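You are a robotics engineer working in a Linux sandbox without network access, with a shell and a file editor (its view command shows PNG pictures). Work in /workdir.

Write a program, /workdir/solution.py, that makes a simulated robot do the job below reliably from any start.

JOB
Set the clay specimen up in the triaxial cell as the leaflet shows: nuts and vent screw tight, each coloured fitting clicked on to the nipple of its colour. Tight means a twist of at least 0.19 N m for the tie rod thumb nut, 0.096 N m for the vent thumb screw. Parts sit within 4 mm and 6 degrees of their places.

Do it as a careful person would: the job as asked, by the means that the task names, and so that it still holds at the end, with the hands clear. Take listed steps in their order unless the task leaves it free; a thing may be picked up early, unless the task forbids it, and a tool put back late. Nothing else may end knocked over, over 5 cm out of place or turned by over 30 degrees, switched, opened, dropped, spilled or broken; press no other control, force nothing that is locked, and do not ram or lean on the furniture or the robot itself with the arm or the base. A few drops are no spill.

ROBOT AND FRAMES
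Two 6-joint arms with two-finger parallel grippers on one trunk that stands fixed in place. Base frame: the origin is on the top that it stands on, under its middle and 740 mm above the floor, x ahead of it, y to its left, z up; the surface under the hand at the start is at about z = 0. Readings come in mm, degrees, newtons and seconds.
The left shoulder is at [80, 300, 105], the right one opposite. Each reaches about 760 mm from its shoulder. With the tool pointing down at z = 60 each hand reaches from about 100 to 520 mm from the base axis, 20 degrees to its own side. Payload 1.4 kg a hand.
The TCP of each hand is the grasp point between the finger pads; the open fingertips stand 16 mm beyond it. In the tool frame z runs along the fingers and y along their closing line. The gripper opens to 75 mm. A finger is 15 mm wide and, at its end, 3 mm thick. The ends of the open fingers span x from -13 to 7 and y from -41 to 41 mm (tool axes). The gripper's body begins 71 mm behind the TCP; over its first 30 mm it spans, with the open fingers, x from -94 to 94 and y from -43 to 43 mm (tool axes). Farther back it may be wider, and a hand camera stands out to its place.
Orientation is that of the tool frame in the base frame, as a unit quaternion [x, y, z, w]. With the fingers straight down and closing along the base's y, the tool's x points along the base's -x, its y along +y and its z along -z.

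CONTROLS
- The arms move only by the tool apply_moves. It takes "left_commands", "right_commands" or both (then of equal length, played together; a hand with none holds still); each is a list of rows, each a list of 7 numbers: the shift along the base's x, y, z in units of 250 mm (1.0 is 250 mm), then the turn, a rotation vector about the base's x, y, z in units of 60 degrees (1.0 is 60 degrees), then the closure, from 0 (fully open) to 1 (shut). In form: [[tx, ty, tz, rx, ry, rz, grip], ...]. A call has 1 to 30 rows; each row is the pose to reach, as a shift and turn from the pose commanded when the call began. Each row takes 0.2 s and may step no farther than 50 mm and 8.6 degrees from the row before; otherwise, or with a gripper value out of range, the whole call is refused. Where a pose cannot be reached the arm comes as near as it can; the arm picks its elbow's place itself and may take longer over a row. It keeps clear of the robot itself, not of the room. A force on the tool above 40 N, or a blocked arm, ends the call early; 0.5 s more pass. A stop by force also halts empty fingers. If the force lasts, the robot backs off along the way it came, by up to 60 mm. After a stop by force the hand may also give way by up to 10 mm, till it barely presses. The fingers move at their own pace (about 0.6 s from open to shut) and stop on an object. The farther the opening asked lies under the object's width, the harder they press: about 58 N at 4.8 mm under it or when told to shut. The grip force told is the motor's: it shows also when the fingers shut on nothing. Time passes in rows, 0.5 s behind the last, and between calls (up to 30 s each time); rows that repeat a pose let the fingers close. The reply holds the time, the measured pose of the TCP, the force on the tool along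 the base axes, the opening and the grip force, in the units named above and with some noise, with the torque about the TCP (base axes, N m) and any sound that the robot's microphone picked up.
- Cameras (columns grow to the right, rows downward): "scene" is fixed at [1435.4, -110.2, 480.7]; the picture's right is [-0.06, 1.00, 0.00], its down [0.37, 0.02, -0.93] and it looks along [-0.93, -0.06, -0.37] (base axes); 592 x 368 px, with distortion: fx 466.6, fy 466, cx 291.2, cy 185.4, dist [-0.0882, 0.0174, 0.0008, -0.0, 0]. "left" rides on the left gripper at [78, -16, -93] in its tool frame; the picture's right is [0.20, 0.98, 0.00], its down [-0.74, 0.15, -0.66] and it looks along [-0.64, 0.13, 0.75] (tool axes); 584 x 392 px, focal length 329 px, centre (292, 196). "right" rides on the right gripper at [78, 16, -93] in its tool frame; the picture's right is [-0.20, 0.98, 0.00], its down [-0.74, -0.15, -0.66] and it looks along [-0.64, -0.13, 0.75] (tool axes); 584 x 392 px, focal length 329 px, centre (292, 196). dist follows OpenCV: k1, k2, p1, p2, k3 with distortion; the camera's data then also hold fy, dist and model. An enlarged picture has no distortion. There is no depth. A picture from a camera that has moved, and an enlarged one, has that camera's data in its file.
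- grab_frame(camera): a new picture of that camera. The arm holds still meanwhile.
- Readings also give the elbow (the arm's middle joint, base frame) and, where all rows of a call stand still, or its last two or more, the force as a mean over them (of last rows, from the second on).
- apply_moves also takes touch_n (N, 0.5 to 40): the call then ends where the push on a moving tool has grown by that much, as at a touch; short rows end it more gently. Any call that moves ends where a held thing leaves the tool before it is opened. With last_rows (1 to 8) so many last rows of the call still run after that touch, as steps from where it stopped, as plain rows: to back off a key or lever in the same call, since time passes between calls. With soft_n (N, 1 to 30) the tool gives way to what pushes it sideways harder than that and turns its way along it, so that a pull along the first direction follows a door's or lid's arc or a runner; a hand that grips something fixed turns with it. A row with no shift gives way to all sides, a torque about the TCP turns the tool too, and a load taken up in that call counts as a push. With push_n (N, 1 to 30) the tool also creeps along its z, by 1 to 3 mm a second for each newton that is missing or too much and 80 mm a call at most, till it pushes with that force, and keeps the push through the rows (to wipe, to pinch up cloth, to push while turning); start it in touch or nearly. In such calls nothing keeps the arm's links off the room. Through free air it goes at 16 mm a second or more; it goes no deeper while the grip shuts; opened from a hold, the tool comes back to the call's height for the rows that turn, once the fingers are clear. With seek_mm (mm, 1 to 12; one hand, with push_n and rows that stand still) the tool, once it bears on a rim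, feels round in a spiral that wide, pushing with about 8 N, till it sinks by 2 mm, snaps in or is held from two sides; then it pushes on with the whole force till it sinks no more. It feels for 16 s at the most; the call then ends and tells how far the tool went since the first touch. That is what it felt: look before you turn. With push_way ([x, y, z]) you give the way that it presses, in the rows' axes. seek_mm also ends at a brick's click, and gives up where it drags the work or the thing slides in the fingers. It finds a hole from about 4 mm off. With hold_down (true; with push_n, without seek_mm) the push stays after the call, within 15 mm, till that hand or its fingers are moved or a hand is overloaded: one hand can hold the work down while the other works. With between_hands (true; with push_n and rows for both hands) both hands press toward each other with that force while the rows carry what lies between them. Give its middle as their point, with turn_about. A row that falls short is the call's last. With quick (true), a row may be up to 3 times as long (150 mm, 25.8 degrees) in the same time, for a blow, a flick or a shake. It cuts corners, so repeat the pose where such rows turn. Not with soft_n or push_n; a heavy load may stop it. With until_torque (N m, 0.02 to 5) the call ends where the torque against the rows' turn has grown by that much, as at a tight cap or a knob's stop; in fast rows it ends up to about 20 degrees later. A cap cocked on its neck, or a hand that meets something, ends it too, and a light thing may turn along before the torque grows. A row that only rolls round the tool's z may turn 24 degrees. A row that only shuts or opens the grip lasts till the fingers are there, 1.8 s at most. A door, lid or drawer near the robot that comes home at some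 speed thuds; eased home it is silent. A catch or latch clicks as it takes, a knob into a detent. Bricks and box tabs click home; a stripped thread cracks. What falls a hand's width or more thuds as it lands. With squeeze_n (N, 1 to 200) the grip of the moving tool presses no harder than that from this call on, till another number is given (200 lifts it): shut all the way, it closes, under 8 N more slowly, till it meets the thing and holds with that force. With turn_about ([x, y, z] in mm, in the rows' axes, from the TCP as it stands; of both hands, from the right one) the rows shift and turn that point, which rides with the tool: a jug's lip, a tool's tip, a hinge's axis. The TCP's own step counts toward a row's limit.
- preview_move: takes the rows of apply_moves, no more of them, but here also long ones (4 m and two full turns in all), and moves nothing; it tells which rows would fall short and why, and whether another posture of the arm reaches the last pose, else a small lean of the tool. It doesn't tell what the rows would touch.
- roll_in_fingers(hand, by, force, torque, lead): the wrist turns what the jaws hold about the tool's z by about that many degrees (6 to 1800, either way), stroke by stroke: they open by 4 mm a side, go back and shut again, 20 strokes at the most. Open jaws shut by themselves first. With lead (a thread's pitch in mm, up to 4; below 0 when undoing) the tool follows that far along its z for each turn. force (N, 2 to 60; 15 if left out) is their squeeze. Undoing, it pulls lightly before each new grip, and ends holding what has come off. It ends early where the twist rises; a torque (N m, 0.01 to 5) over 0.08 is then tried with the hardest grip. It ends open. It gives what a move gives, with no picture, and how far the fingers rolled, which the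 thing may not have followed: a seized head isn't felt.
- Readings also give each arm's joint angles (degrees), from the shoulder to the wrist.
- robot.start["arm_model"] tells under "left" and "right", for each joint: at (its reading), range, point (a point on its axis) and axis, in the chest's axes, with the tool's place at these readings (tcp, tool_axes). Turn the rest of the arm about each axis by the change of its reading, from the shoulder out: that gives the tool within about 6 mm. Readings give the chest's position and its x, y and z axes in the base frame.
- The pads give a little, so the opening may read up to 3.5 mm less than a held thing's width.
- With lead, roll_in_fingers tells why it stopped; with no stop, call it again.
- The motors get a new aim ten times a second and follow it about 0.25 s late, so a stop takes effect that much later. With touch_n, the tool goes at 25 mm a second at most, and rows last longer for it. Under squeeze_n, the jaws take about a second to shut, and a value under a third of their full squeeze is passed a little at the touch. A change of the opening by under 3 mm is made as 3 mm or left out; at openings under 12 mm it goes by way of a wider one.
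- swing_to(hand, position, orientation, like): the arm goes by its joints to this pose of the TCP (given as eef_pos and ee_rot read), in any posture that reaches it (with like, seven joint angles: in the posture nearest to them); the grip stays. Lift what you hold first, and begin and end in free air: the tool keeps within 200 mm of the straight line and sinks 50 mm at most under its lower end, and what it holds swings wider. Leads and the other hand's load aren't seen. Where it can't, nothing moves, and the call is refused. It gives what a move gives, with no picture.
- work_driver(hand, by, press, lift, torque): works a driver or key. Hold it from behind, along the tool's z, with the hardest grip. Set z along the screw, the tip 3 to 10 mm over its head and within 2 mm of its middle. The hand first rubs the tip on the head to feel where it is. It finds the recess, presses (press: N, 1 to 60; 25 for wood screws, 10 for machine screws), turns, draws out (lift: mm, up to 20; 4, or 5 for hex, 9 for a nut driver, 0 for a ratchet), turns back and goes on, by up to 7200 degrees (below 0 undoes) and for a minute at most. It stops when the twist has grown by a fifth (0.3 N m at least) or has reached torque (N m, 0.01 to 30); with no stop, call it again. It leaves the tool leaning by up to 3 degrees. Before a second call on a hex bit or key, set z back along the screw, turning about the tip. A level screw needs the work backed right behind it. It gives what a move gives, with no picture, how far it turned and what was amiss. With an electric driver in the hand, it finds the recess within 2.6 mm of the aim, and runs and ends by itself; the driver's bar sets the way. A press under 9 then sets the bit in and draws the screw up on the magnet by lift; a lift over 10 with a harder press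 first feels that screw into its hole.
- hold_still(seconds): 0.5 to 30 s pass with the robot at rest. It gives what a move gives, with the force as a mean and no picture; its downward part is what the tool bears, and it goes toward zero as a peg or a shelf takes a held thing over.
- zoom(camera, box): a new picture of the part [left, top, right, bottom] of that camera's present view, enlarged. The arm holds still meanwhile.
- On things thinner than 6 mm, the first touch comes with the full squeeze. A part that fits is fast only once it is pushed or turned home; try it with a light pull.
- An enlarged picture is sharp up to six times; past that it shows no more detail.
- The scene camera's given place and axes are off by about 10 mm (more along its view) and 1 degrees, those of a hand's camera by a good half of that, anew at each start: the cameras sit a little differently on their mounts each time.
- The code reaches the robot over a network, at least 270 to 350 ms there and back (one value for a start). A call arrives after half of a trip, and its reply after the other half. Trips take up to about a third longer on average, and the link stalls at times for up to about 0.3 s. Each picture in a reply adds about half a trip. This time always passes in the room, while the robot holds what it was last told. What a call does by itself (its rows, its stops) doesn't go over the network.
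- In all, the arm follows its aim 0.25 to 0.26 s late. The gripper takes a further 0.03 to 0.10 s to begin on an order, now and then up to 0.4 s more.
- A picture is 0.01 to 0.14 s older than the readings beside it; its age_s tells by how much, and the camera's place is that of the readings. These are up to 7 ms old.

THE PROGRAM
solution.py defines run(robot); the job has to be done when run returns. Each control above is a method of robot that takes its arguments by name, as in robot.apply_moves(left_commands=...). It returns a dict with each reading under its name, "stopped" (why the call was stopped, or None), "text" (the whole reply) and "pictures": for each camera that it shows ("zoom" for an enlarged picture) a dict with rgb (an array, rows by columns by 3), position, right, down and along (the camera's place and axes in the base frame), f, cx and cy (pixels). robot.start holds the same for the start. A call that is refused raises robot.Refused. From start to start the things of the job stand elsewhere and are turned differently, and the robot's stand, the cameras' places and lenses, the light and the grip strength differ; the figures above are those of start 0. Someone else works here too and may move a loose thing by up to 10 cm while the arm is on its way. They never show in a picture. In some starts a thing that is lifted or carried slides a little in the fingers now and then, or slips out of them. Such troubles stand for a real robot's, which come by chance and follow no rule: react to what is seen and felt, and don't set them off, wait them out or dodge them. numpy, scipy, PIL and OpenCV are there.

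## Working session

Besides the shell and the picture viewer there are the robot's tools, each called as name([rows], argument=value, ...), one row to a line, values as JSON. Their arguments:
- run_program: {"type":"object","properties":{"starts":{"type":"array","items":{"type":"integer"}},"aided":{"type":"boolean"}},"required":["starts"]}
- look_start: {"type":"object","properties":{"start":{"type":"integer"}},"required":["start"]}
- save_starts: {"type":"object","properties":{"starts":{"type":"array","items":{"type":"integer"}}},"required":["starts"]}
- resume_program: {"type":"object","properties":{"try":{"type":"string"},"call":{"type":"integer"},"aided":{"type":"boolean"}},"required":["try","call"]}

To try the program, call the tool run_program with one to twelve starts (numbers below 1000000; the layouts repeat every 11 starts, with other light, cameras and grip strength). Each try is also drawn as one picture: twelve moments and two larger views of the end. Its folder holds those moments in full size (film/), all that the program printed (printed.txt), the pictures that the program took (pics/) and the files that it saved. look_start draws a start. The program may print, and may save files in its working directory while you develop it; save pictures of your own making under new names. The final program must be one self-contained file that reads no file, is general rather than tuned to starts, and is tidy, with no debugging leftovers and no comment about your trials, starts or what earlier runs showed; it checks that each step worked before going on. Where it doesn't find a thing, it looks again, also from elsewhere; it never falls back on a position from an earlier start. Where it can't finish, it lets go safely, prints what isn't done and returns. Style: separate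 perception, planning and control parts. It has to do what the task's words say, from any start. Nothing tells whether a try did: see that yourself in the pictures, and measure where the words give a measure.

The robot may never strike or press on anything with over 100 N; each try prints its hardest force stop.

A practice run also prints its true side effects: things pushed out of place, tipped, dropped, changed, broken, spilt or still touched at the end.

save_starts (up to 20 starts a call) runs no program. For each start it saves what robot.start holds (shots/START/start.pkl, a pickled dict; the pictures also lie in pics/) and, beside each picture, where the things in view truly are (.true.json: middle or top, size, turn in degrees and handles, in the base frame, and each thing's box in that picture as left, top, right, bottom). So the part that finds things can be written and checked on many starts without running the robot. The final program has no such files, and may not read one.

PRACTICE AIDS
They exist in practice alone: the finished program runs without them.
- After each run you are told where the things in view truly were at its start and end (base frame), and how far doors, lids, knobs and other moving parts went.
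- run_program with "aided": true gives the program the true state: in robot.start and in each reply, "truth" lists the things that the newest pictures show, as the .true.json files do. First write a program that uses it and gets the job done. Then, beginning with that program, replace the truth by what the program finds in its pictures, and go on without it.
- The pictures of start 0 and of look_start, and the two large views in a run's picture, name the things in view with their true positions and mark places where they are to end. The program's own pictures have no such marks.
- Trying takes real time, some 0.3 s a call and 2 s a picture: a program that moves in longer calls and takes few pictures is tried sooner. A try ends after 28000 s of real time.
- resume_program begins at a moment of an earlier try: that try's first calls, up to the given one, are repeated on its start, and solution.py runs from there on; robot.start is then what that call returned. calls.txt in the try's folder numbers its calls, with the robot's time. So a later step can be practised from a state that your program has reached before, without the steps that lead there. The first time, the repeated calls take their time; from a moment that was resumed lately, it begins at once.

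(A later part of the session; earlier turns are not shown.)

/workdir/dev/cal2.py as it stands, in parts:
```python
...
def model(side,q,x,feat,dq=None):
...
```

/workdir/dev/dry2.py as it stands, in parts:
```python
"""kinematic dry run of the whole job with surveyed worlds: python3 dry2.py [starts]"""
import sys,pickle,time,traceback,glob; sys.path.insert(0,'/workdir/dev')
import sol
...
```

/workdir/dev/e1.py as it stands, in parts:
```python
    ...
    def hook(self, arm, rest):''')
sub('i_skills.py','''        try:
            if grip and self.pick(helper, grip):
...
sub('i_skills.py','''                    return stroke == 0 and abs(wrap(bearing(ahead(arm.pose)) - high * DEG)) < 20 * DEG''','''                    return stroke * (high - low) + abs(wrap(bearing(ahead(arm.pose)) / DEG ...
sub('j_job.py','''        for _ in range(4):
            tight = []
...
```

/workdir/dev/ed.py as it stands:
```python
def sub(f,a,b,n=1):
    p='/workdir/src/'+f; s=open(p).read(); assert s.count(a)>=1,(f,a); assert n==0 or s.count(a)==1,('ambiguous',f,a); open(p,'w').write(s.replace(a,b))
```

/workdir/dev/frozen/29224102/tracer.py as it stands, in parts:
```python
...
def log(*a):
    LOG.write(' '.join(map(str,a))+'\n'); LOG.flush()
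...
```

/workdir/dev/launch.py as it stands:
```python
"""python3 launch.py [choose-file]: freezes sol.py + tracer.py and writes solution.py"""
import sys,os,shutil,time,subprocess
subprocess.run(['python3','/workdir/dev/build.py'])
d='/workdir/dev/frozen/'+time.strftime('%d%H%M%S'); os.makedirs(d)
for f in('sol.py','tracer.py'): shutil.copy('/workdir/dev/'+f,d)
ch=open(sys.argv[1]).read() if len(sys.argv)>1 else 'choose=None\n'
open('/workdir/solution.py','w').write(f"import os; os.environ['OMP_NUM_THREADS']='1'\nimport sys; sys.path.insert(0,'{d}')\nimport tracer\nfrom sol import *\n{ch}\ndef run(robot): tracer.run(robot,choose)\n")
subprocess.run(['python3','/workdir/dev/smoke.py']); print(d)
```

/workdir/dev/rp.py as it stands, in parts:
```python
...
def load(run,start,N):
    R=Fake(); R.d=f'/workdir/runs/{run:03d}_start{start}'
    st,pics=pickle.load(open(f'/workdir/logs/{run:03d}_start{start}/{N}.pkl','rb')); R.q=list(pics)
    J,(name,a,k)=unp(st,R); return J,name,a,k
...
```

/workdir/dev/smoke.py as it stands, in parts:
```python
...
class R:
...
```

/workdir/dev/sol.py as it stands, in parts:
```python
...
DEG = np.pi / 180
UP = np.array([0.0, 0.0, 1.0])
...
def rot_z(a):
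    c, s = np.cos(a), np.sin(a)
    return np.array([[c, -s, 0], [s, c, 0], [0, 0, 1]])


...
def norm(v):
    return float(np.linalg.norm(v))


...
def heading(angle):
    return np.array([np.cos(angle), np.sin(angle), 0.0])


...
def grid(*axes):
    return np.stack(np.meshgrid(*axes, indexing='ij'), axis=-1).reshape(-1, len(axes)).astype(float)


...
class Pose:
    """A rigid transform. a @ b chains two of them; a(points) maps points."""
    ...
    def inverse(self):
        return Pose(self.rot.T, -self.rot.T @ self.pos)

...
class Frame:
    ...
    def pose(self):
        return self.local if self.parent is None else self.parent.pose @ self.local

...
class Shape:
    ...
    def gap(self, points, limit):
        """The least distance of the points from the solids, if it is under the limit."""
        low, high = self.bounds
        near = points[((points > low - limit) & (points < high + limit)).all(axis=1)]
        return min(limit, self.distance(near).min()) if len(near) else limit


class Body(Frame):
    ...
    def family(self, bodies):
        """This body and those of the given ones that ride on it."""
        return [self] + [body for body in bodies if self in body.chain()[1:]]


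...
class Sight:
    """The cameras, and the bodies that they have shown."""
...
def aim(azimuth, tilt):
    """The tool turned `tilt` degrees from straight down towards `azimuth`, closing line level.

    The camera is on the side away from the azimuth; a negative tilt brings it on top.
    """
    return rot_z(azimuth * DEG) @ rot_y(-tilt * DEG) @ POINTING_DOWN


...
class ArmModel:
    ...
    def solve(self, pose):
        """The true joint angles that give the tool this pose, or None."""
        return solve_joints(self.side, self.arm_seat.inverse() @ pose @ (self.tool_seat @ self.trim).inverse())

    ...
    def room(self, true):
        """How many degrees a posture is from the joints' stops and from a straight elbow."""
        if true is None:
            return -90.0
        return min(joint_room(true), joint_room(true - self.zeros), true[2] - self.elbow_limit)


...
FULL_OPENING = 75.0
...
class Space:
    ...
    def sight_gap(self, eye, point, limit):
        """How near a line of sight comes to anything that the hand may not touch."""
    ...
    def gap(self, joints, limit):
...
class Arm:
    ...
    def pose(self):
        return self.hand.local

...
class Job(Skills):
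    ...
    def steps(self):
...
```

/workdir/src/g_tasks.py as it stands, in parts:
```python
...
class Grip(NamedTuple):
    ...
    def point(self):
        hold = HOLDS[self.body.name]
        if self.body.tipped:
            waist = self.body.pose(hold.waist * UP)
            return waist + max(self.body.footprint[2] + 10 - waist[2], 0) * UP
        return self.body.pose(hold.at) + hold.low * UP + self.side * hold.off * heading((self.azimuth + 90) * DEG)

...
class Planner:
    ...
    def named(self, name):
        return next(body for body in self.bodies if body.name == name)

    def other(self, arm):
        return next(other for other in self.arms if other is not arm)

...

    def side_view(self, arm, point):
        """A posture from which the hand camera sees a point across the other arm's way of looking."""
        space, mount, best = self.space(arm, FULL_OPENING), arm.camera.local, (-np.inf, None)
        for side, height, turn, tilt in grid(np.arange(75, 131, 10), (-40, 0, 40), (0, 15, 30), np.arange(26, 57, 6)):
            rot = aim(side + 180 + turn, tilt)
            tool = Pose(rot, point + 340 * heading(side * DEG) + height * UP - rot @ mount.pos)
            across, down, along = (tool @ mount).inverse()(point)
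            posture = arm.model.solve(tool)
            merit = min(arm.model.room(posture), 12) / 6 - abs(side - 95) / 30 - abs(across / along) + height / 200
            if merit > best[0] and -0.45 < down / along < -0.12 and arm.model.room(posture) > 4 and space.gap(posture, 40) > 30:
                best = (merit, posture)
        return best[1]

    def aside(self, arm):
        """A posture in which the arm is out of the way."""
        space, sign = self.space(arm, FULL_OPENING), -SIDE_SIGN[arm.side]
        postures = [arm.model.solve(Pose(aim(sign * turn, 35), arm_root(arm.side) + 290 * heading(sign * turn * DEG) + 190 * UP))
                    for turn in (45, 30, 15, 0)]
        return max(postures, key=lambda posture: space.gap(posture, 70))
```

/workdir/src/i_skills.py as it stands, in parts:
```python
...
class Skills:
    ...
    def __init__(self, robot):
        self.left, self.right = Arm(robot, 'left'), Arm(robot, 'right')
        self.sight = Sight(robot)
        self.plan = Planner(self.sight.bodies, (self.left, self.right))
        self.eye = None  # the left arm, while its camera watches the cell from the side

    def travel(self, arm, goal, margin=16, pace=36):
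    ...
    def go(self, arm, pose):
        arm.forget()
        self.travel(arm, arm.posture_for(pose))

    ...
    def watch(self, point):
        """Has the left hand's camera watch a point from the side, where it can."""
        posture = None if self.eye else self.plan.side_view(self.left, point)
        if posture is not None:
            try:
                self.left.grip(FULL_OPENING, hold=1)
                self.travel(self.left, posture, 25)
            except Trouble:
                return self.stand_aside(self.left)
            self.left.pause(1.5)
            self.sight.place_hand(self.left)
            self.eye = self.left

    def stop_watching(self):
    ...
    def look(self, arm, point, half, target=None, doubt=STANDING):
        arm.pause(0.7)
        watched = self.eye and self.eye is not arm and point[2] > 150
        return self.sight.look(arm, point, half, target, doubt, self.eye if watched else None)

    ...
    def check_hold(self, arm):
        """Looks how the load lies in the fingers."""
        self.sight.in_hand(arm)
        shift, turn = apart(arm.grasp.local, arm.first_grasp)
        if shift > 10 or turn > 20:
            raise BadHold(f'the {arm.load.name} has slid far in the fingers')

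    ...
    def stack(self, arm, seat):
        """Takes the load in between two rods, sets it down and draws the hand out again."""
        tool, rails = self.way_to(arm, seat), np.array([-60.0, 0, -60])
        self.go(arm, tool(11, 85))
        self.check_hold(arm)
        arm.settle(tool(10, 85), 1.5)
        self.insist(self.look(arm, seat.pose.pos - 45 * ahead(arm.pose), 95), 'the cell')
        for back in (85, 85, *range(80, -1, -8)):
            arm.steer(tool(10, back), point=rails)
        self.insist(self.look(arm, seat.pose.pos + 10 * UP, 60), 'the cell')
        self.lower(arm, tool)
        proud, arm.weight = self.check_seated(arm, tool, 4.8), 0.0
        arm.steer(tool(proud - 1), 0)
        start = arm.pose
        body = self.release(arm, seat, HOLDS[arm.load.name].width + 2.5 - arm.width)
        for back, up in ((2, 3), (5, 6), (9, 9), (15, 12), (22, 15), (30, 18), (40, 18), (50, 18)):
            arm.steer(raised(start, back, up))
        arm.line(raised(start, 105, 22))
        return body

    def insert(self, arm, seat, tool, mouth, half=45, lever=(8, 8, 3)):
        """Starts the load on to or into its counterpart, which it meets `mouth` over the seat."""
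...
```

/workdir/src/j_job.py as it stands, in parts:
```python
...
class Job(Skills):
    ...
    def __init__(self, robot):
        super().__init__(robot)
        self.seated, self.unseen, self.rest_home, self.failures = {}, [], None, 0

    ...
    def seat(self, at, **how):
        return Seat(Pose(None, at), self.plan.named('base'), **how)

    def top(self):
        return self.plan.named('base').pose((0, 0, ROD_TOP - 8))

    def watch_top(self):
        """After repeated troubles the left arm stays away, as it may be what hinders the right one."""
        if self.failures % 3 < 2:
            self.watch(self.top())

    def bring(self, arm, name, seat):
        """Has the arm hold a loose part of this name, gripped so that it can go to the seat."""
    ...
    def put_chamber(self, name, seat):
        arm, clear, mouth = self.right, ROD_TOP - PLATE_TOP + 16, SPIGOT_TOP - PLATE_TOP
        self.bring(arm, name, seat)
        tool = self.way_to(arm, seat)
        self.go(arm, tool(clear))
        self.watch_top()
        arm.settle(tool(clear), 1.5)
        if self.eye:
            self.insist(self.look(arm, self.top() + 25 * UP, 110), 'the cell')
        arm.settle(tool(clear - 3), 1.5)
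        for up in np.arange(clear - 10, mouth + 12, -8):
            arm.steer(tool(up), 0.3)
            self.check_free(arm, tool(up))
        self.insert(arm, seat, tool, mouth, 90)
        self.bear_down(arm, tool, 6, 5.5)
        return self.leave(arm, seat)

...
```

```bash
cd /workdir; cat src/g_plan.py
```

```text
# =====================================================================================
# Planning: clearances and paths
# =====================================================================================
FINGERS = {sign: finger_shape(sign) for sign in (1, -1)}
PALMS = {side: palm_shape(side) for side in SIDE_SIGN}
LINKS = [Shape().drum(55, -55, length + 55) for length in (UPPER_ARM, norm(FOREARM), WRIST_DROP)]
FULL_OPENING = 75.0
LINK_RADIUS, OWN_RADIUS = 39.0, 62.0
LATTICE = np.array([24.0, 24.0, 15.0])
NEIGHBOURS = grid(*[(-1, 0, 1)] * 3)


class Space:
    """The room that one arm has among the bodies, with a given opening and load.

    `load` is a shape and its pose in the tool's frame. The hand may touch the bodies in
    `by_hand` and the load those in `by_load` (None there stands for the table).
    """

    def __init__(self, model, bodies, opening, load=None, by_hand=(), by_load=()):
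        self.model, self.by_hand, self.loaded = model, by_hand, bool(load)
        self.movers = [(FINGERS[sign], Pose(None, (0, sign * opening / 2, 0)), by_hand) for sign in FINGERS]
        self.movers.append((PALMS[model.side], Pose(), ()))
        if load:
            self.movers.append((*load, by_load))
        self.bodies = [(body, body.pose.inverse(), body.pose(body.shape.skin)) for body in bodies]
        self.tops = [skin[:, 2].max() for _, _, skin in self.bodies]
        self.middles = np.array([body.middle for body in bodies])
        self.extents = np.array([body.shape.extent for body in bodies])

    def hand_gap(self, tool, limit):
        """How near the hand and its load come to anything, if it is nearer than the limit."""
        for shape, local, allowed in self.movers:
            pose = tool @ local
            points, back = pose(shape.skin), pose.inverse()
            if None not in allowed:
                limit = min(limit, points[:, 2].min())
            apart = np.linalg.norm(self.middles - pose(shape.middle), axis=1) - self.extents - shape.extent
            for i in np.flatnonzero(apart < limit):
                body, inverse, skin = self.bodies[i]
                if body not in allowed:
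                    limit = min(body.shape.gap(inverse(points), limit), shape.gap(back(skin), limit))
        return limit

    def sight_gap(self, eye, point, limit):
        """How near a line of sight comes to anything that the hand may not touch."""
        line = np.linspace(eye, point + 22 * unit(eye - point), 14)
        near = np.linalg.norm(self.middles - line[7], axis=1) - self.extents < norm(eye - point) / 2 + limit
        for body, inverse, _ in (self.bodies[i] for i in np.flatnonzero(near)):
            if body not in self.by_hand:
                limit = body.shape.gap(inverse(line), limit)
        return limit

    def gap(self, joints, limit):
        tool, (root, shoulder, elbow, bend, wrist, _), axes = self.model.chain(joints)
        knee = elbow + np.cross(bend - elbow, axes[2]) / 10
        ends = ((shoulder, elbow, 6), (elbow - 10 * axes[2], elbow + 10 * axes[2], 2), (knee, bend, 9),
                (bend, wrist, 3), (wrist, wrist + 50 * unit(np.cross(axes[2], bend - wrist)), 2))
        links = np.vstack([np.linspace(*end) for end in ends])
        near = min(limit + LINK_RADIUS, links[:, 2].min())
        lowest = links[:, 2].min()
        for (body, inverse, _), top in zip(self.bodies, self.tops):
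            if top > lowest - near:
                near = body.shape.gap(inverse(links), near)
        near = min(near - LINK_RADIUS, (wrist - root) @ unit(shoulder - root) - OWN_RADIUS)
        if joints[2] > 110:
            own = np.vstack([np.linspace(root * (1, 1, 0), root, 4), np.linspace(shoulder, elbow, 9)])
            near = PALMS[self.model.side].gap(tool.inverse()(own), near + OWN_RADIUS) - OWN_RADIUS
        return self.hand_gap(tool, near)

    def ease(self, poses):
        """How freely the arm takes all these poses: about 1 at best, and under 0 if it cannot."""
        room, gap, postures = 18.0, 16.0, []
        for pose in poses:
            postures.append(self.model.solve(pose))
            room = min(room, self.model.room(postures[-1]) - 1)
            if room < 0:
                return -1.0
        for joints in postures:
            gap = self.gap(joints, gap)
            if gap < 2:
                return -1.0
        room, gap = room / 18, (gap - 2) / 14
        twisted = max(abs(joints[4] - 90) / 250 + abs(joints[5]) / 500 for joints in postures)
        return min(room, gap) * (0.8 + 0.1 * (room + gap) - twisted)

    def sweep(self, a, b):
        """About how far any part of the hand moves between two postures."""
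        return float(np.abs(b - a) @ (600, 600, 520, 330, 260, 150)) * DEG

    def passable(self, a, b, margin):
        """Whether the straight way between two postures keeps the margin that each posture needs."""
        length, done = max(self.sweep(a, b), 1e-6), 0.0
        while done < length:
            joints = a + (b - a) * done / length
            gap, needed = self.gap(joints, 90), margin(joints)
            if gap < needed:
                return False
            done += max(gap - needed / 2, 5)
        return True

    def route(self, start, goal, wanted):
        """Postures that lead from start to goal in straight steps, or None.

        The margin grows from what there is at the two ends to the wanted one.
        """
        ends = [(end, self.gap(end, wanted + 1) - 1) for end in (start, goal)]

        def margin(joints):
            return min(wanted, *(gap + 0.08 * self.sweep(joints, end) for end, gap in ends))

        direct = [start, goal] if self.passable(start, goal, margin) else None
        if self.loaded:
            return self.lattice_route(start, goal, margin) or direct or self.random_route(start, goal, margin, wanted)
        path = direct or self.lattice_route(start, goal, margin)
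        return self.straighten(path, margin) if path else self.random_route(start, goal, margin, wanted)

    def lattice_route(self, start, goal, margin):
        """The cheapest way from point to point of a lattice, on which the tool turns evenly, or None.

        A load is thus kept upright. It is also kept low, so that it has little way to fall.
        """
        root, (first, last) = arm_root(self.model.side), (self.model.chain(end)[0] for end in (start, goal))
        turns = [Pose(rot_z(-bearing(end.pos - root)) @ end.rot) for end in (first, last)]
        span, room = np.rint((last.pos - first.pos) / LATTICE), min(8, *map(self.model.room, (start, goal))) - 4

        def posture_at(node):
            gone, left = norm(LATTICE * node), norm(LATTICE * (span - node))
            share = gone ** 1.5 / (gone ** 1.5 + left ** 1.5)
            point = first.pos + LATTICE * node + share * (last.pos - first.pos - LATTICE * span)
            return self.model.solve(Pose(rot_z(bearing(point - root)) @ between(*turns, share).rot, point))

        def clear(joints):
            return self.model.room(joints) > room and self.gap(joints, margin(joints) + 1) > margin(joints)

        def toll(layers):
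            return 1 + self.loaded * np.minimum(layers - min(span[2], 0), 4) / 2

        def lengths(steps):
            return np.array([np.hypot(*(LATTICE * steps).T[:2]), np.abs(LATTICE[2] * steps[:, 2])])

        def to_come(nodes):
            level, upright_way = lengths(span - nodes)
            climb = upright_way * toll(np.linspace(nodes[:, 2], span[2], 9)).mean(axis=0)
            return 1.6 * level + 0.8 * (toll(span[2]) - 1) * np.minimum(level, 170) + 1.1 * climb

        queue, paths, barred = [(0.0, 0.0, (0, 0, 0), None)], {}, set()
        while queue and norm(LATTICE * span) > 2 * apart(*turns)[1] and len(paths) < 1500:
            _, cost, node, before = heappop(queue)
            if node in paths or node in barred:
                continue
            path = paths.get(before, []) + [posture_at(node)]
            if not clear(path[-1]):
                barred.add(node)
            elif not before or all(map(clear, np.linspace(*path[-2:], 2 + int(self.sweep(*path[-2:]) / 45))[1:-1])):
                if np.array_equal(node, span):
                    return path
                paths[node], nodes = path, NEIGHBOURS + node
                costs = cost + lengths(NEIGHBOURS).sum(axis=0) * toll(nodes[:, 2])
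                for hope, cost, step in zip(costs + to_come(nodes), costs, nodes):
                    if step[2] >= min(span[2], 0):
                        heappush(queue, (hope, cost, tuple(step), node))
        return None

    def random_route(self, start, goal, margin, wanted):
        """A way found by growing trees of postures from both ends, or None."""
        chance = np.random.default_rng(0)
        trees = [[[start]], [[goal]]]
        for turn in range(600):
            own, other = trees[turn % 2], trees[1 - turn % 2]
            wish = start + (goal - start) * chance.uniform(-0.2, 1.2)
            wish = wish + chance.normal((0, -14, -5, 0, 0, 0), (15, 15, 15, 20, 15, 25)) * (1 + turn / 200)
            wish = np.clip(wish, JOINT_LOW + (8, 8, 20, 8, 8, 8), JOINT_HIGH - 8)
            branch = min(own, key=lambda path: self.sweep(path[-1], wish))
            step = branch[-1] + (wish - branch[-1]) * min(1, chance.uniform(60, 400) / self.sweep(branch[-1], wish))
            too_high = self.model.chain(step)[0].pos[2] > 500
            if too_high or self.gap(step, 50) < wanted or not self.passable(branch[-1], step, margin):
                continue
            own.append(branch + [step])
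            facing = min(other, key=lambda path: self.sweep(path[-1], step))
            if self.passable(step, facing[-1], margin):
                path = own[-1] + facing[::-1]
                return self.straighten(path[::-1] if turn % 2 else path, margin)
        return None

    def straighten(self, path, margin):
        if len(path) <= 2:
            return path
        last = next((i for i in range(len(path) - 1, 1, -1) if self.passable(path[0], path[i], margin)), 1)
        return [path[0]] + self.straighten(path[last:], margin)
```

```bash
cd /workdir; export OMP_NUM_THREADS=1; cat > /tmp/e.py <<'EOF'
import sys; sys.path.insert(0,'/workdir/dev')
from ed import sub
s=open('/workdir/src/g_tasks.py').read()
a=s.index("    def side_view("); b=s.index("    def aside(")
s=s[:a]+'''    def side_view(self, arm, point):
        """A posture from which the hand camera sees a point of the cell across the other arm's way of looking."""
        space, mount, best = self.space(arm, FULL_OPENING), arm.camera.local, (-np.inf, None)
        screens = self.space(arm, FULL_OPENING, [*self.named('base').family(self.bodies), self.other(arm).load])
        for side, height, turn, tilt in grid(np.arange(75, 131, 10), (150, 190, 230), (0, 15, 30), np.arange(8, 57, 6)):
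            eye, rot = point * (1, 1, 0) + 340 * heading(side * DEG) + height * UP, aim(side + 180 + turn, tilt)
            tool = Pose(rot, eye - rot @ mount.pos)
            across, down, along = (tool @ mount).inverse()(point)
            if -0.45 < down / along < -0.12:
                posture = arm.model.solve(tool)
                merit = (min(arm.model.room(posture), 12) / 6 - abs(side - 95) / 30 - abs(across / along) + height / 200
                         + screens.sight_gap(eye, point, 30) / 30)
                if merit > best[0] and arm.model.room(posture) > 4 and space.gap(posture, 40) > 30:
                    best = (merit, posture)
        return best[1]

'''+s[b:]
open('/workdir/src/g_tasks.py','w').write(s)
sub('i_skills.py',"""        watched = self.eye and self.eye is not arm and point[2] > 150
""","""        watched = self.eye and self.eye is not arm and norm(point - self.watched) < 70
""")
sub('i_skills.py',"""        self.eye = None  # the left arm, while its camera watches the cell from the side
""","""        self.eye, self.watched = None, None  # the left arm and a point of the cell, while it is watched from the side
        self.failures = 0                    # at the present step
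""")
sub('i_skills.py',"""        \"\"\"Has the left hand's camera watch a point from the side, where it can.\"\"\"
        posture = None if self.eye else self.plan.side_view(self.left, point)
""","""        \"\"\"Has the left hand's camera watch a point from the side, where it can.

        After repeated troubles the left arm stays away, as it may be what hinders the right one.
        \"\"\"
        posture = None if self.eye or self.failures % 3 == 2 else self.plan.side_view(self.left, point)
""")
sub('i_skills.py',"""            self.eye = self.left
""","""            self.eye, self.watched = self.left, point
""")
sub('i_skills.py',"""        self.go(arm, tool(11, 85))
        self.check_hold(arm)
""","""        self.go(arm, tool(11, 85))
        self.watch(seat.pose.pos + 10 * UP)
        self.check_hold(arm)
""")
sub('j_job.py',"""    def watch_top(self):
        \"\"\"After repeated troubles the left arm stays away, as it may be what hinders the right one.\"\"\"
        if self.failures % 3 < 2:
            self.watch(self.top())

""","")
s=open('/workdir/src/j_job.py').read().replace("self.watch_top()","self.watch(self.top())").replace("self.seated, self.unseen, self.rest_home, self.failures = {}, [], None, 0","self.seated, self.unseen, self.rest_home = {}, [], None")
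open('/workdir/src/j_job.py','w').write(s)
EOF
python3 /tmp/e.py; python3 dev/build.py; cat dev/dry2.py | head -80
```

```text
"""kinematic dry run of the whole job with surveyed worlds: python3 dry2.py [starts]"""
import sys,pickle,time,traceback,glob; sys.path.insert(0,'/workdir/dev')
import sol
from sol import *
np.set_printoptions(precision=1,suppress=True,linewidth=170)
M=pickle.load(open('/workdir/dev/models.pkl','rb'))
class Rb:
    class Refused(Exception): pass
    def __init__(s,st): s.start=pickle.load(open(f'/workdir/shots/{st%11}/start.pkl','rb')); s.t=0; s.calls=0
J=None; V='-v' in sys.argv
def play(a,aims,closures=None,**o):
    if not len(aims): return
    k=3 if o.get('quick') else 1; P=[tool_pose(a.side,q) for q in [a.aim]+list(aims)]
    for p,q in zip(P,P[1:]):
        d,t=apart(p,q); assert d<=50*k and t<=8.6*k,('row',d,t)
    if closures: a.closure=closures[-1]
    a.aim=aims[-1]; a.robot.t+=len(aims)*.2+.9; a.robot.calls+=1
    a.joints=a.model.reading(a.wanted,a.weight,a.push); a.opening=75*(1-a.closure)
    if a.opening<1: a.opening=a.width if a.load else HOLDS[J.tgt.name].width-1.5
    if 'until_torque' in o: a.joints=a.aim=aims[0]; a.locate(); a.wanted=a.posture; raise Stopped('torque')
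    a.heard='snap'; a.torque=np.array([0,0,.3]); a.locate()
Arm.play=play; Arm.pause=lambda a,s:None; Arm.resync=lambda a:None
for n in('look','in_hand','place_hand'): setattr(Sight,n,lambda *a,**k:True)
def find_again(s,a,b): raise Trouble('find_again '+b.name)
Skills.find_again=find_again
def wrap_(cls,name,show):
    f=getattr(cls,name)
    def g(s,*a,**k):
        r=f(s,*a,**k); show(s,a,r); return r
    setattr(cls,name,g)
OUT=[]
def gs(r): return 'NONE' if r[1] is None else f'{r[0]:.2f} az{r[1].azimuth:.0f} t{r[1].tilt}'+(f' s{r[1].side}' if r[1].side else '')
wrap_(Planner,'grip',lambda s,a,r:OUT.append(gs(r)+(f' @{r[2].pose.pos[:2].round()}' if r[2] and not r[2].parent else '')))
wrap_(Planner,'slide',lambda s,a,r:OUT.append(gs(r)+(f' {a[1].pose.pos[:2].round()},{a[1].pose.yaw/DEG:.0f}->{r[2].pos[:2].round()},{r[2].yaw/DEG:.0f}' if r[2] else '')))
wrap_(Planner,'azimuth',lambda s,a,r:OUT.append(f'->az{r:.0f}'))
wrap_(Planner,'arc',lambda s,a,r:OUT.append(f'arc{r and tuple(map(int,r))}'))
wrap_(Planner,'side_view',lambda s,a,r:OUT.append('EYE'+('none' if r is None else str(a[0].model.chain(r)[0].pos.round()) if V else '')))
wrap_(Planner,'hook',lambda s,a,r:OUT.append(f'hook{len(r[0])} tilt{np.arccos(-r[0][0].axis[2])/DEG:.0f} {r[1].pos[:2].round()},{r[1].yaw/DEG:.0f}'))
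wrap_(Skills,'stand_aside',lambda s,a,r:OUT.append('aside'))
RT={}
def timed(n):
    f=getattr(Space,n)
    def g(s,*a):
        t=time.process_time(); r=f(s,*a); t=time.process_time()-t
        if n=='random_route' or r is None or t>4 or (V and s.loaded):
            z='' if not(r and s.loaded) else ' z'+','.join(f'{(s.model.chain(q)[0]@s.movers[-1][1]).pos[2]:.0f}' for q in r[::2])
            OUT.append(f'<{n[:3]}{"L"*s.loaded} {r and len(r)} {t:.0f}s{z}>'); RT[n]=1
        return r
    setattr(Space,n,g)
if __name__=='__main__': timed('lattice_route'); timed('random_route')
co=Skills.close_on
def close_on(s,a,g): s.tgt=g.body; return co(s,a,g)
Skills.close_on=close_on
st=Skills.straddle
def straddle(s,a,b): s.tgt=b; return st(s,a,b)
Skills.straddle=straddle
def setup(s):
    global J
    rb=Rb(s); J=Job(rb); W,cam,_=pickle.load(open(f'/workdir/dev/sw{s}.pkl','rb'))
    for b in W: b.shape=SHAPES[b.name]; b.home=Frame(b.local,b.parent); b.lost=False
    J.sight.bodies+=W+[Body('rods',SHAPES['rods'],Pose(),next(b for b in W if b.name=='base'))]
    for a in(J.left,J.right): a.model,a.camera.local=M[s,a.side]; a.locate(); a.wanted=a.posture
    J.plan.mark_table(); J.rest_home=J.plan.named('rest').pose; J.stand_aside(J.right); OUT.clear(); return J
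if __name__=='__main__':
  for s in [int(x) for x in sys.argv[1:] if x[0]!='-'] or range(11,22):
    J=setup(s); T=time.process_time(); print('== layout',s%11)
    for name,*step in J.steps()[4:]:
        t=time.process_time(); OUT.clear(); err=''
        try: step[0](*step[1:])
        except Trouble as e: err='!!! '+str(e)+' '+'>'.join(f'{f.name}' for f in traceback.extract_tb(e.__traceback__)[1:])
        except Exception: traceback.print_exc(); err='!!! crash'
        if V or err or '-p' in sys.argv or any(o[0]=='<' for o in OUT): print(f'  {name}: {time.process_time()-t:.0f}s',*OUT,err,flush=True)
        if err: break
    else: J.withdraw()
    print('  cpu',round(time.process_time()-T),'sim',round(J.right.robot.t),'calls',J.right.robot.calls,flush=True)
```

```bash
cd /workdir/dev; export OMP_NUM_THREADS=1; (timeout 280 python3 dry2.py -v 11 12 13 14 15 16 > /tmp/d1.txt 2>&1 &  timeout 280 python3 dry2.py -v 17 18 19 20 21 > /tmp/d2.txt 2>&1; wait); cat /tmp/d1.txt /tmp/d2.txt | grep -E "==|!!!|EYE|cpu" | grep -oE "== layout.*|!!!.*|EYE(none|\[[^]]*\])|cpu.*" | tr '\n' ' ' | sed 's/== /\n/g; s/EYE//g; s/\. */ /g; s/  */ /g' | cut -c1-260
```

```text
layout 0 [471 127 207 ] [471 127 207 ] [444 114 242 ] [444 114 242 ] [444 114 242 ] [444 114 242 ] [444 114 242 ] [444 114 242 ] [444 114 242 ] [444 114 242 ] [444 114 242 ] [444 114 242 ] [444 114 242 ] [444 114 242 ] cpu 41 sim 1482 calls 786 
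layout 1 [397 116 219 ] [397 116 219 ] [397 116 242 ] [397 116 242 ] [397 116 242 ] [397 116 242 ] [397 116 242 ] [397 116 242 ] [397 116 242 ] [397 116 242 ] [397 116 242 ] [397 116 242 ] [397 116 242 ] [397 116 242 ] cpu 52 sim 1499 calls 800 
layout 2 [332 80 217 ] [332 80 217 ] [403 93 244 ] [403 93 244 ] [403 93 244 ] [403 93 244 ] [403 93 244 ] [403 93 244 ] [403 93 244 ] [403 93 244 ] [403 93 244 ] [403 93 244 ] [403 93 244 ] [403 93 244 ] cpu 50 sim 1461 calls 766 
layout 3 [391 77 216 ] [391 77 216 ] [391 77 241 ] [391 77 241 ] [391 77 241 ] [391 77 241 ] [391 77 241 ] [391 77 241 ] [391 77 241 ] [391 77 241 ] [391 77 241 ] [391 77 241 ] [391 77 241 ] [391 77 241 ] cpu 41 sim 1445 calls 765 
layout 4 [417 93 220 ] [417 93 220 ] [417 93 246 ] [417 93 246 ] [417 93 246 ] [417 93 246 ] [417 93 246 ] [417 93 246 ] [417 93 246 ] [417 93 246 ] [417 93 246 ] [417 93 246 ] [417 93 246 ] [417 93 246 ] cpu 46 sim 1450 calls 765 
layout 5 [402 61 212 ] [402 61 212 ] [402 60 239 ] [402 60 239 ] [402 60 239 ] [402 60 239 ] [402 60 239 ] [402 60 239 ] [402 60 239 ] [402 60 239 ] [402 60 239 ] [402 60 239 ] 
layout 6 [320 72 216 ] [398 85 216 ] [398 84 240 ] [398 84 240 ] [398 84 240 ] [398 84 240 ] [398 84 240 ] [398 84 240 ] [398 84 240 ] [398 84 240 ] [398 84 240 ] [398 84 240 ] [398 84 240 ] [398 84 240 ] cpu 48 sim 1441 calls 764 
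layout 7 [373 104 212 ] [373 104 212 ] [373 103 238 ] [373 103 238 ] [373 103 238 ] [373 103 238 ] [373 103 238 ] [373 103 238 ] [373 103 238 ] [373 103 238 ] [373 103 238 ] [373 103 238 ] [373 103 238 ] [373 103 238 ] cpu 44 sim 1477 calls 763 
layout 8 [475 156 209 ] [475 156 209 ] [448 146 204 ] [448 146 204 ] [448 146 204 ] [448 146 204 ] [448 146 204 ] [448 146 204 ] [448 146 204 ] [448 146 204 ] [448 146 204 ] [448 146 204 ] [448 146 204 ] [448 146 204 ] cpu 33 sim 1476 calls 792 
layout 9 [396 100 216 ] [396 100 216 ] [396 99 241 ] [396 99 241 ] [396 99 241 ] [396 99 241 ] [396 99 241 ] [396 99 241 ] [396 99 241 ] [396 99 241 ] [396 99 241 ] [396 99 241 ] [396 99 241 ] [396 99 241 ] cpu 40 sim 1426 calls 764 
layout 10 [387 99 216 ] [387 99 216 ] [387 99 242 ] [387 99 242 ] [387 99 242 ] [387 99 242 ] [387 99 242 ] [387 99 242 ] [387 99 242 ] [387 99 242 ] [387 99 242 ] [387 99 242 ] [387 99 242 ] [387 99 242 ] cpu 50 sim 1533 calls 816 
```

```bash
cd /workdir; export OMP_NUM_THREADS=1; cat > dev/ch6.py <<'EOF'
lk=Sight.look
def look(s,arm,point,half,target=None,*a,**k):
    r=lk(s,arm,point,half,target,*a,**k); b=target or arm.load; T=tracer.R.truth
    base=next(x for x in s.bodies if x.name=='base')
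    if T and b and b.name in('disc','specimen','pad') and norm((b.pose.pos-base.pose.pos)[:2])<12:
        tb=[t for t in T if 'cell base' in t['name']]; tp=[t for t in T if b.name in t['name']]
        if tb and tp:
            tb=tb[0]; yaw=tb.get('yaw',tb.get('turn',tb.get('yaw_deg')))*DEG
            ax=np.array(tb['centre'],float)+27.5*np.array([-np.sin(yaw),np.cos(yaw),0])
            tp=min(tp,key=lambda t:norm(np.array(t['centre'])-b.middle)); G=rot_z(-(yaw+210*DEG))
            tracer.log(f'  OFF {b.name} {"after" if target else "held"} eye{bool(len(a)>1 and a[1])} believed',(G@(b.middle-base.pose.pos))[:2],'true',(G@(np.array(tp['centre'])-ax))[:2])
    return r
Sight.look=look
def choose(job,steps,start):
    nm=[s[0] for s in steps]
    return [s for s in steps[:nm.index('the loading pad')+1] if 'fitting' not in s[0]]
EOF
python3 -c "
import json,glob
print(json.load(open(sorted(glob.glob('/workdir/shots/0/pics/*scene*.true.json'))[0]))[:1] if 1 else '')" 2>&1 | cut -c1-500; python3 dev/launch.py dev/ch6.py
```

```text
Traceback (most recent call last):
  File "<string>", line 3, in <module>
    print(json.load(open(sorted(glob.glob('/workdir/shots/0/pics/*scene*.true.json'))[0]))[:1] if 1 else '')
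          ~~~~~~~~~~~~~~~~~~~~~~~~~~~~~~~~~~~~~~~~~~~~~~~~~~~~~~~~~~~~~~~~~~~~~~~~~~~~~~~~^^^^
KeyError: slice(None, 1, None)
smoke ok
/workdir/dev/frozen/30001250
```

```bash
cd /workdir; head -c 700 $(ls shots/0/pics/*scene*.true.json | head -1); echo; python3 -c "
import json,glob
d=json.load(open(sorted(glob.glob('/workdir/shots/0/pics/*scene*.true.json'))[0])); print(d.keys())"; grep -h "turn\|yaw" dev/t[0-9].py dev/sv2.py | head -5
```

```text
{"time_s": 0.0, "things": [{"name": "triaxial cell base", "centre": [466.0, -96.0, 99.0], "size": [160.0, 215.0, 198.0], "yaw": 136.0, "tilt": 0, "foot_top_z": [0.0, 198.0], "box": [261, 153, 374, 270]}, {"name": "porous disc", "centre": [789.0, -250.0, 20.0], "size": [38.0, 38.0, 8.0], "yaw": 145.0, "tilt": 0, "foot_top_z": [16.0, 24.0], "box": [214, 305, 237, 322]}, {"name": "porous disc", "centre": [732.0, -209.0, 20.0], "size": [38.0, 38.0, 8.0], "yaw": 145.0, "tilt": 0, "foot_top_z": [16.0, 24.0], "box": [243, 288, 264, 304]}, {"name": "triaxial specimen", "centre": [587.0, -209.0, 38.0], "size": [38.0, 38.0, 76.0], "yaw": 117.0, "tilt": 0, "foot_top_z": [0.0, 76.0], "box": [253, 230, 2
dict_keys(['time_s', 'things'])
    V.append(view); return tk(arm,view,*a)
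    return T
    m=rn(s,*a,**k); M[s.body.name]=m; return m
            yaw=next(v for k,v in t.items() if 'turn' in k or 'yaw' in k)
            if n in('head','base','leaflet') and abs(wrap(b.pose.yaw-yaw*DEG))>5*DEG: o.append(f'YAW {n} {wrap(b.pose.yaw-yaw*DEG)/DEG:.0f}')
```

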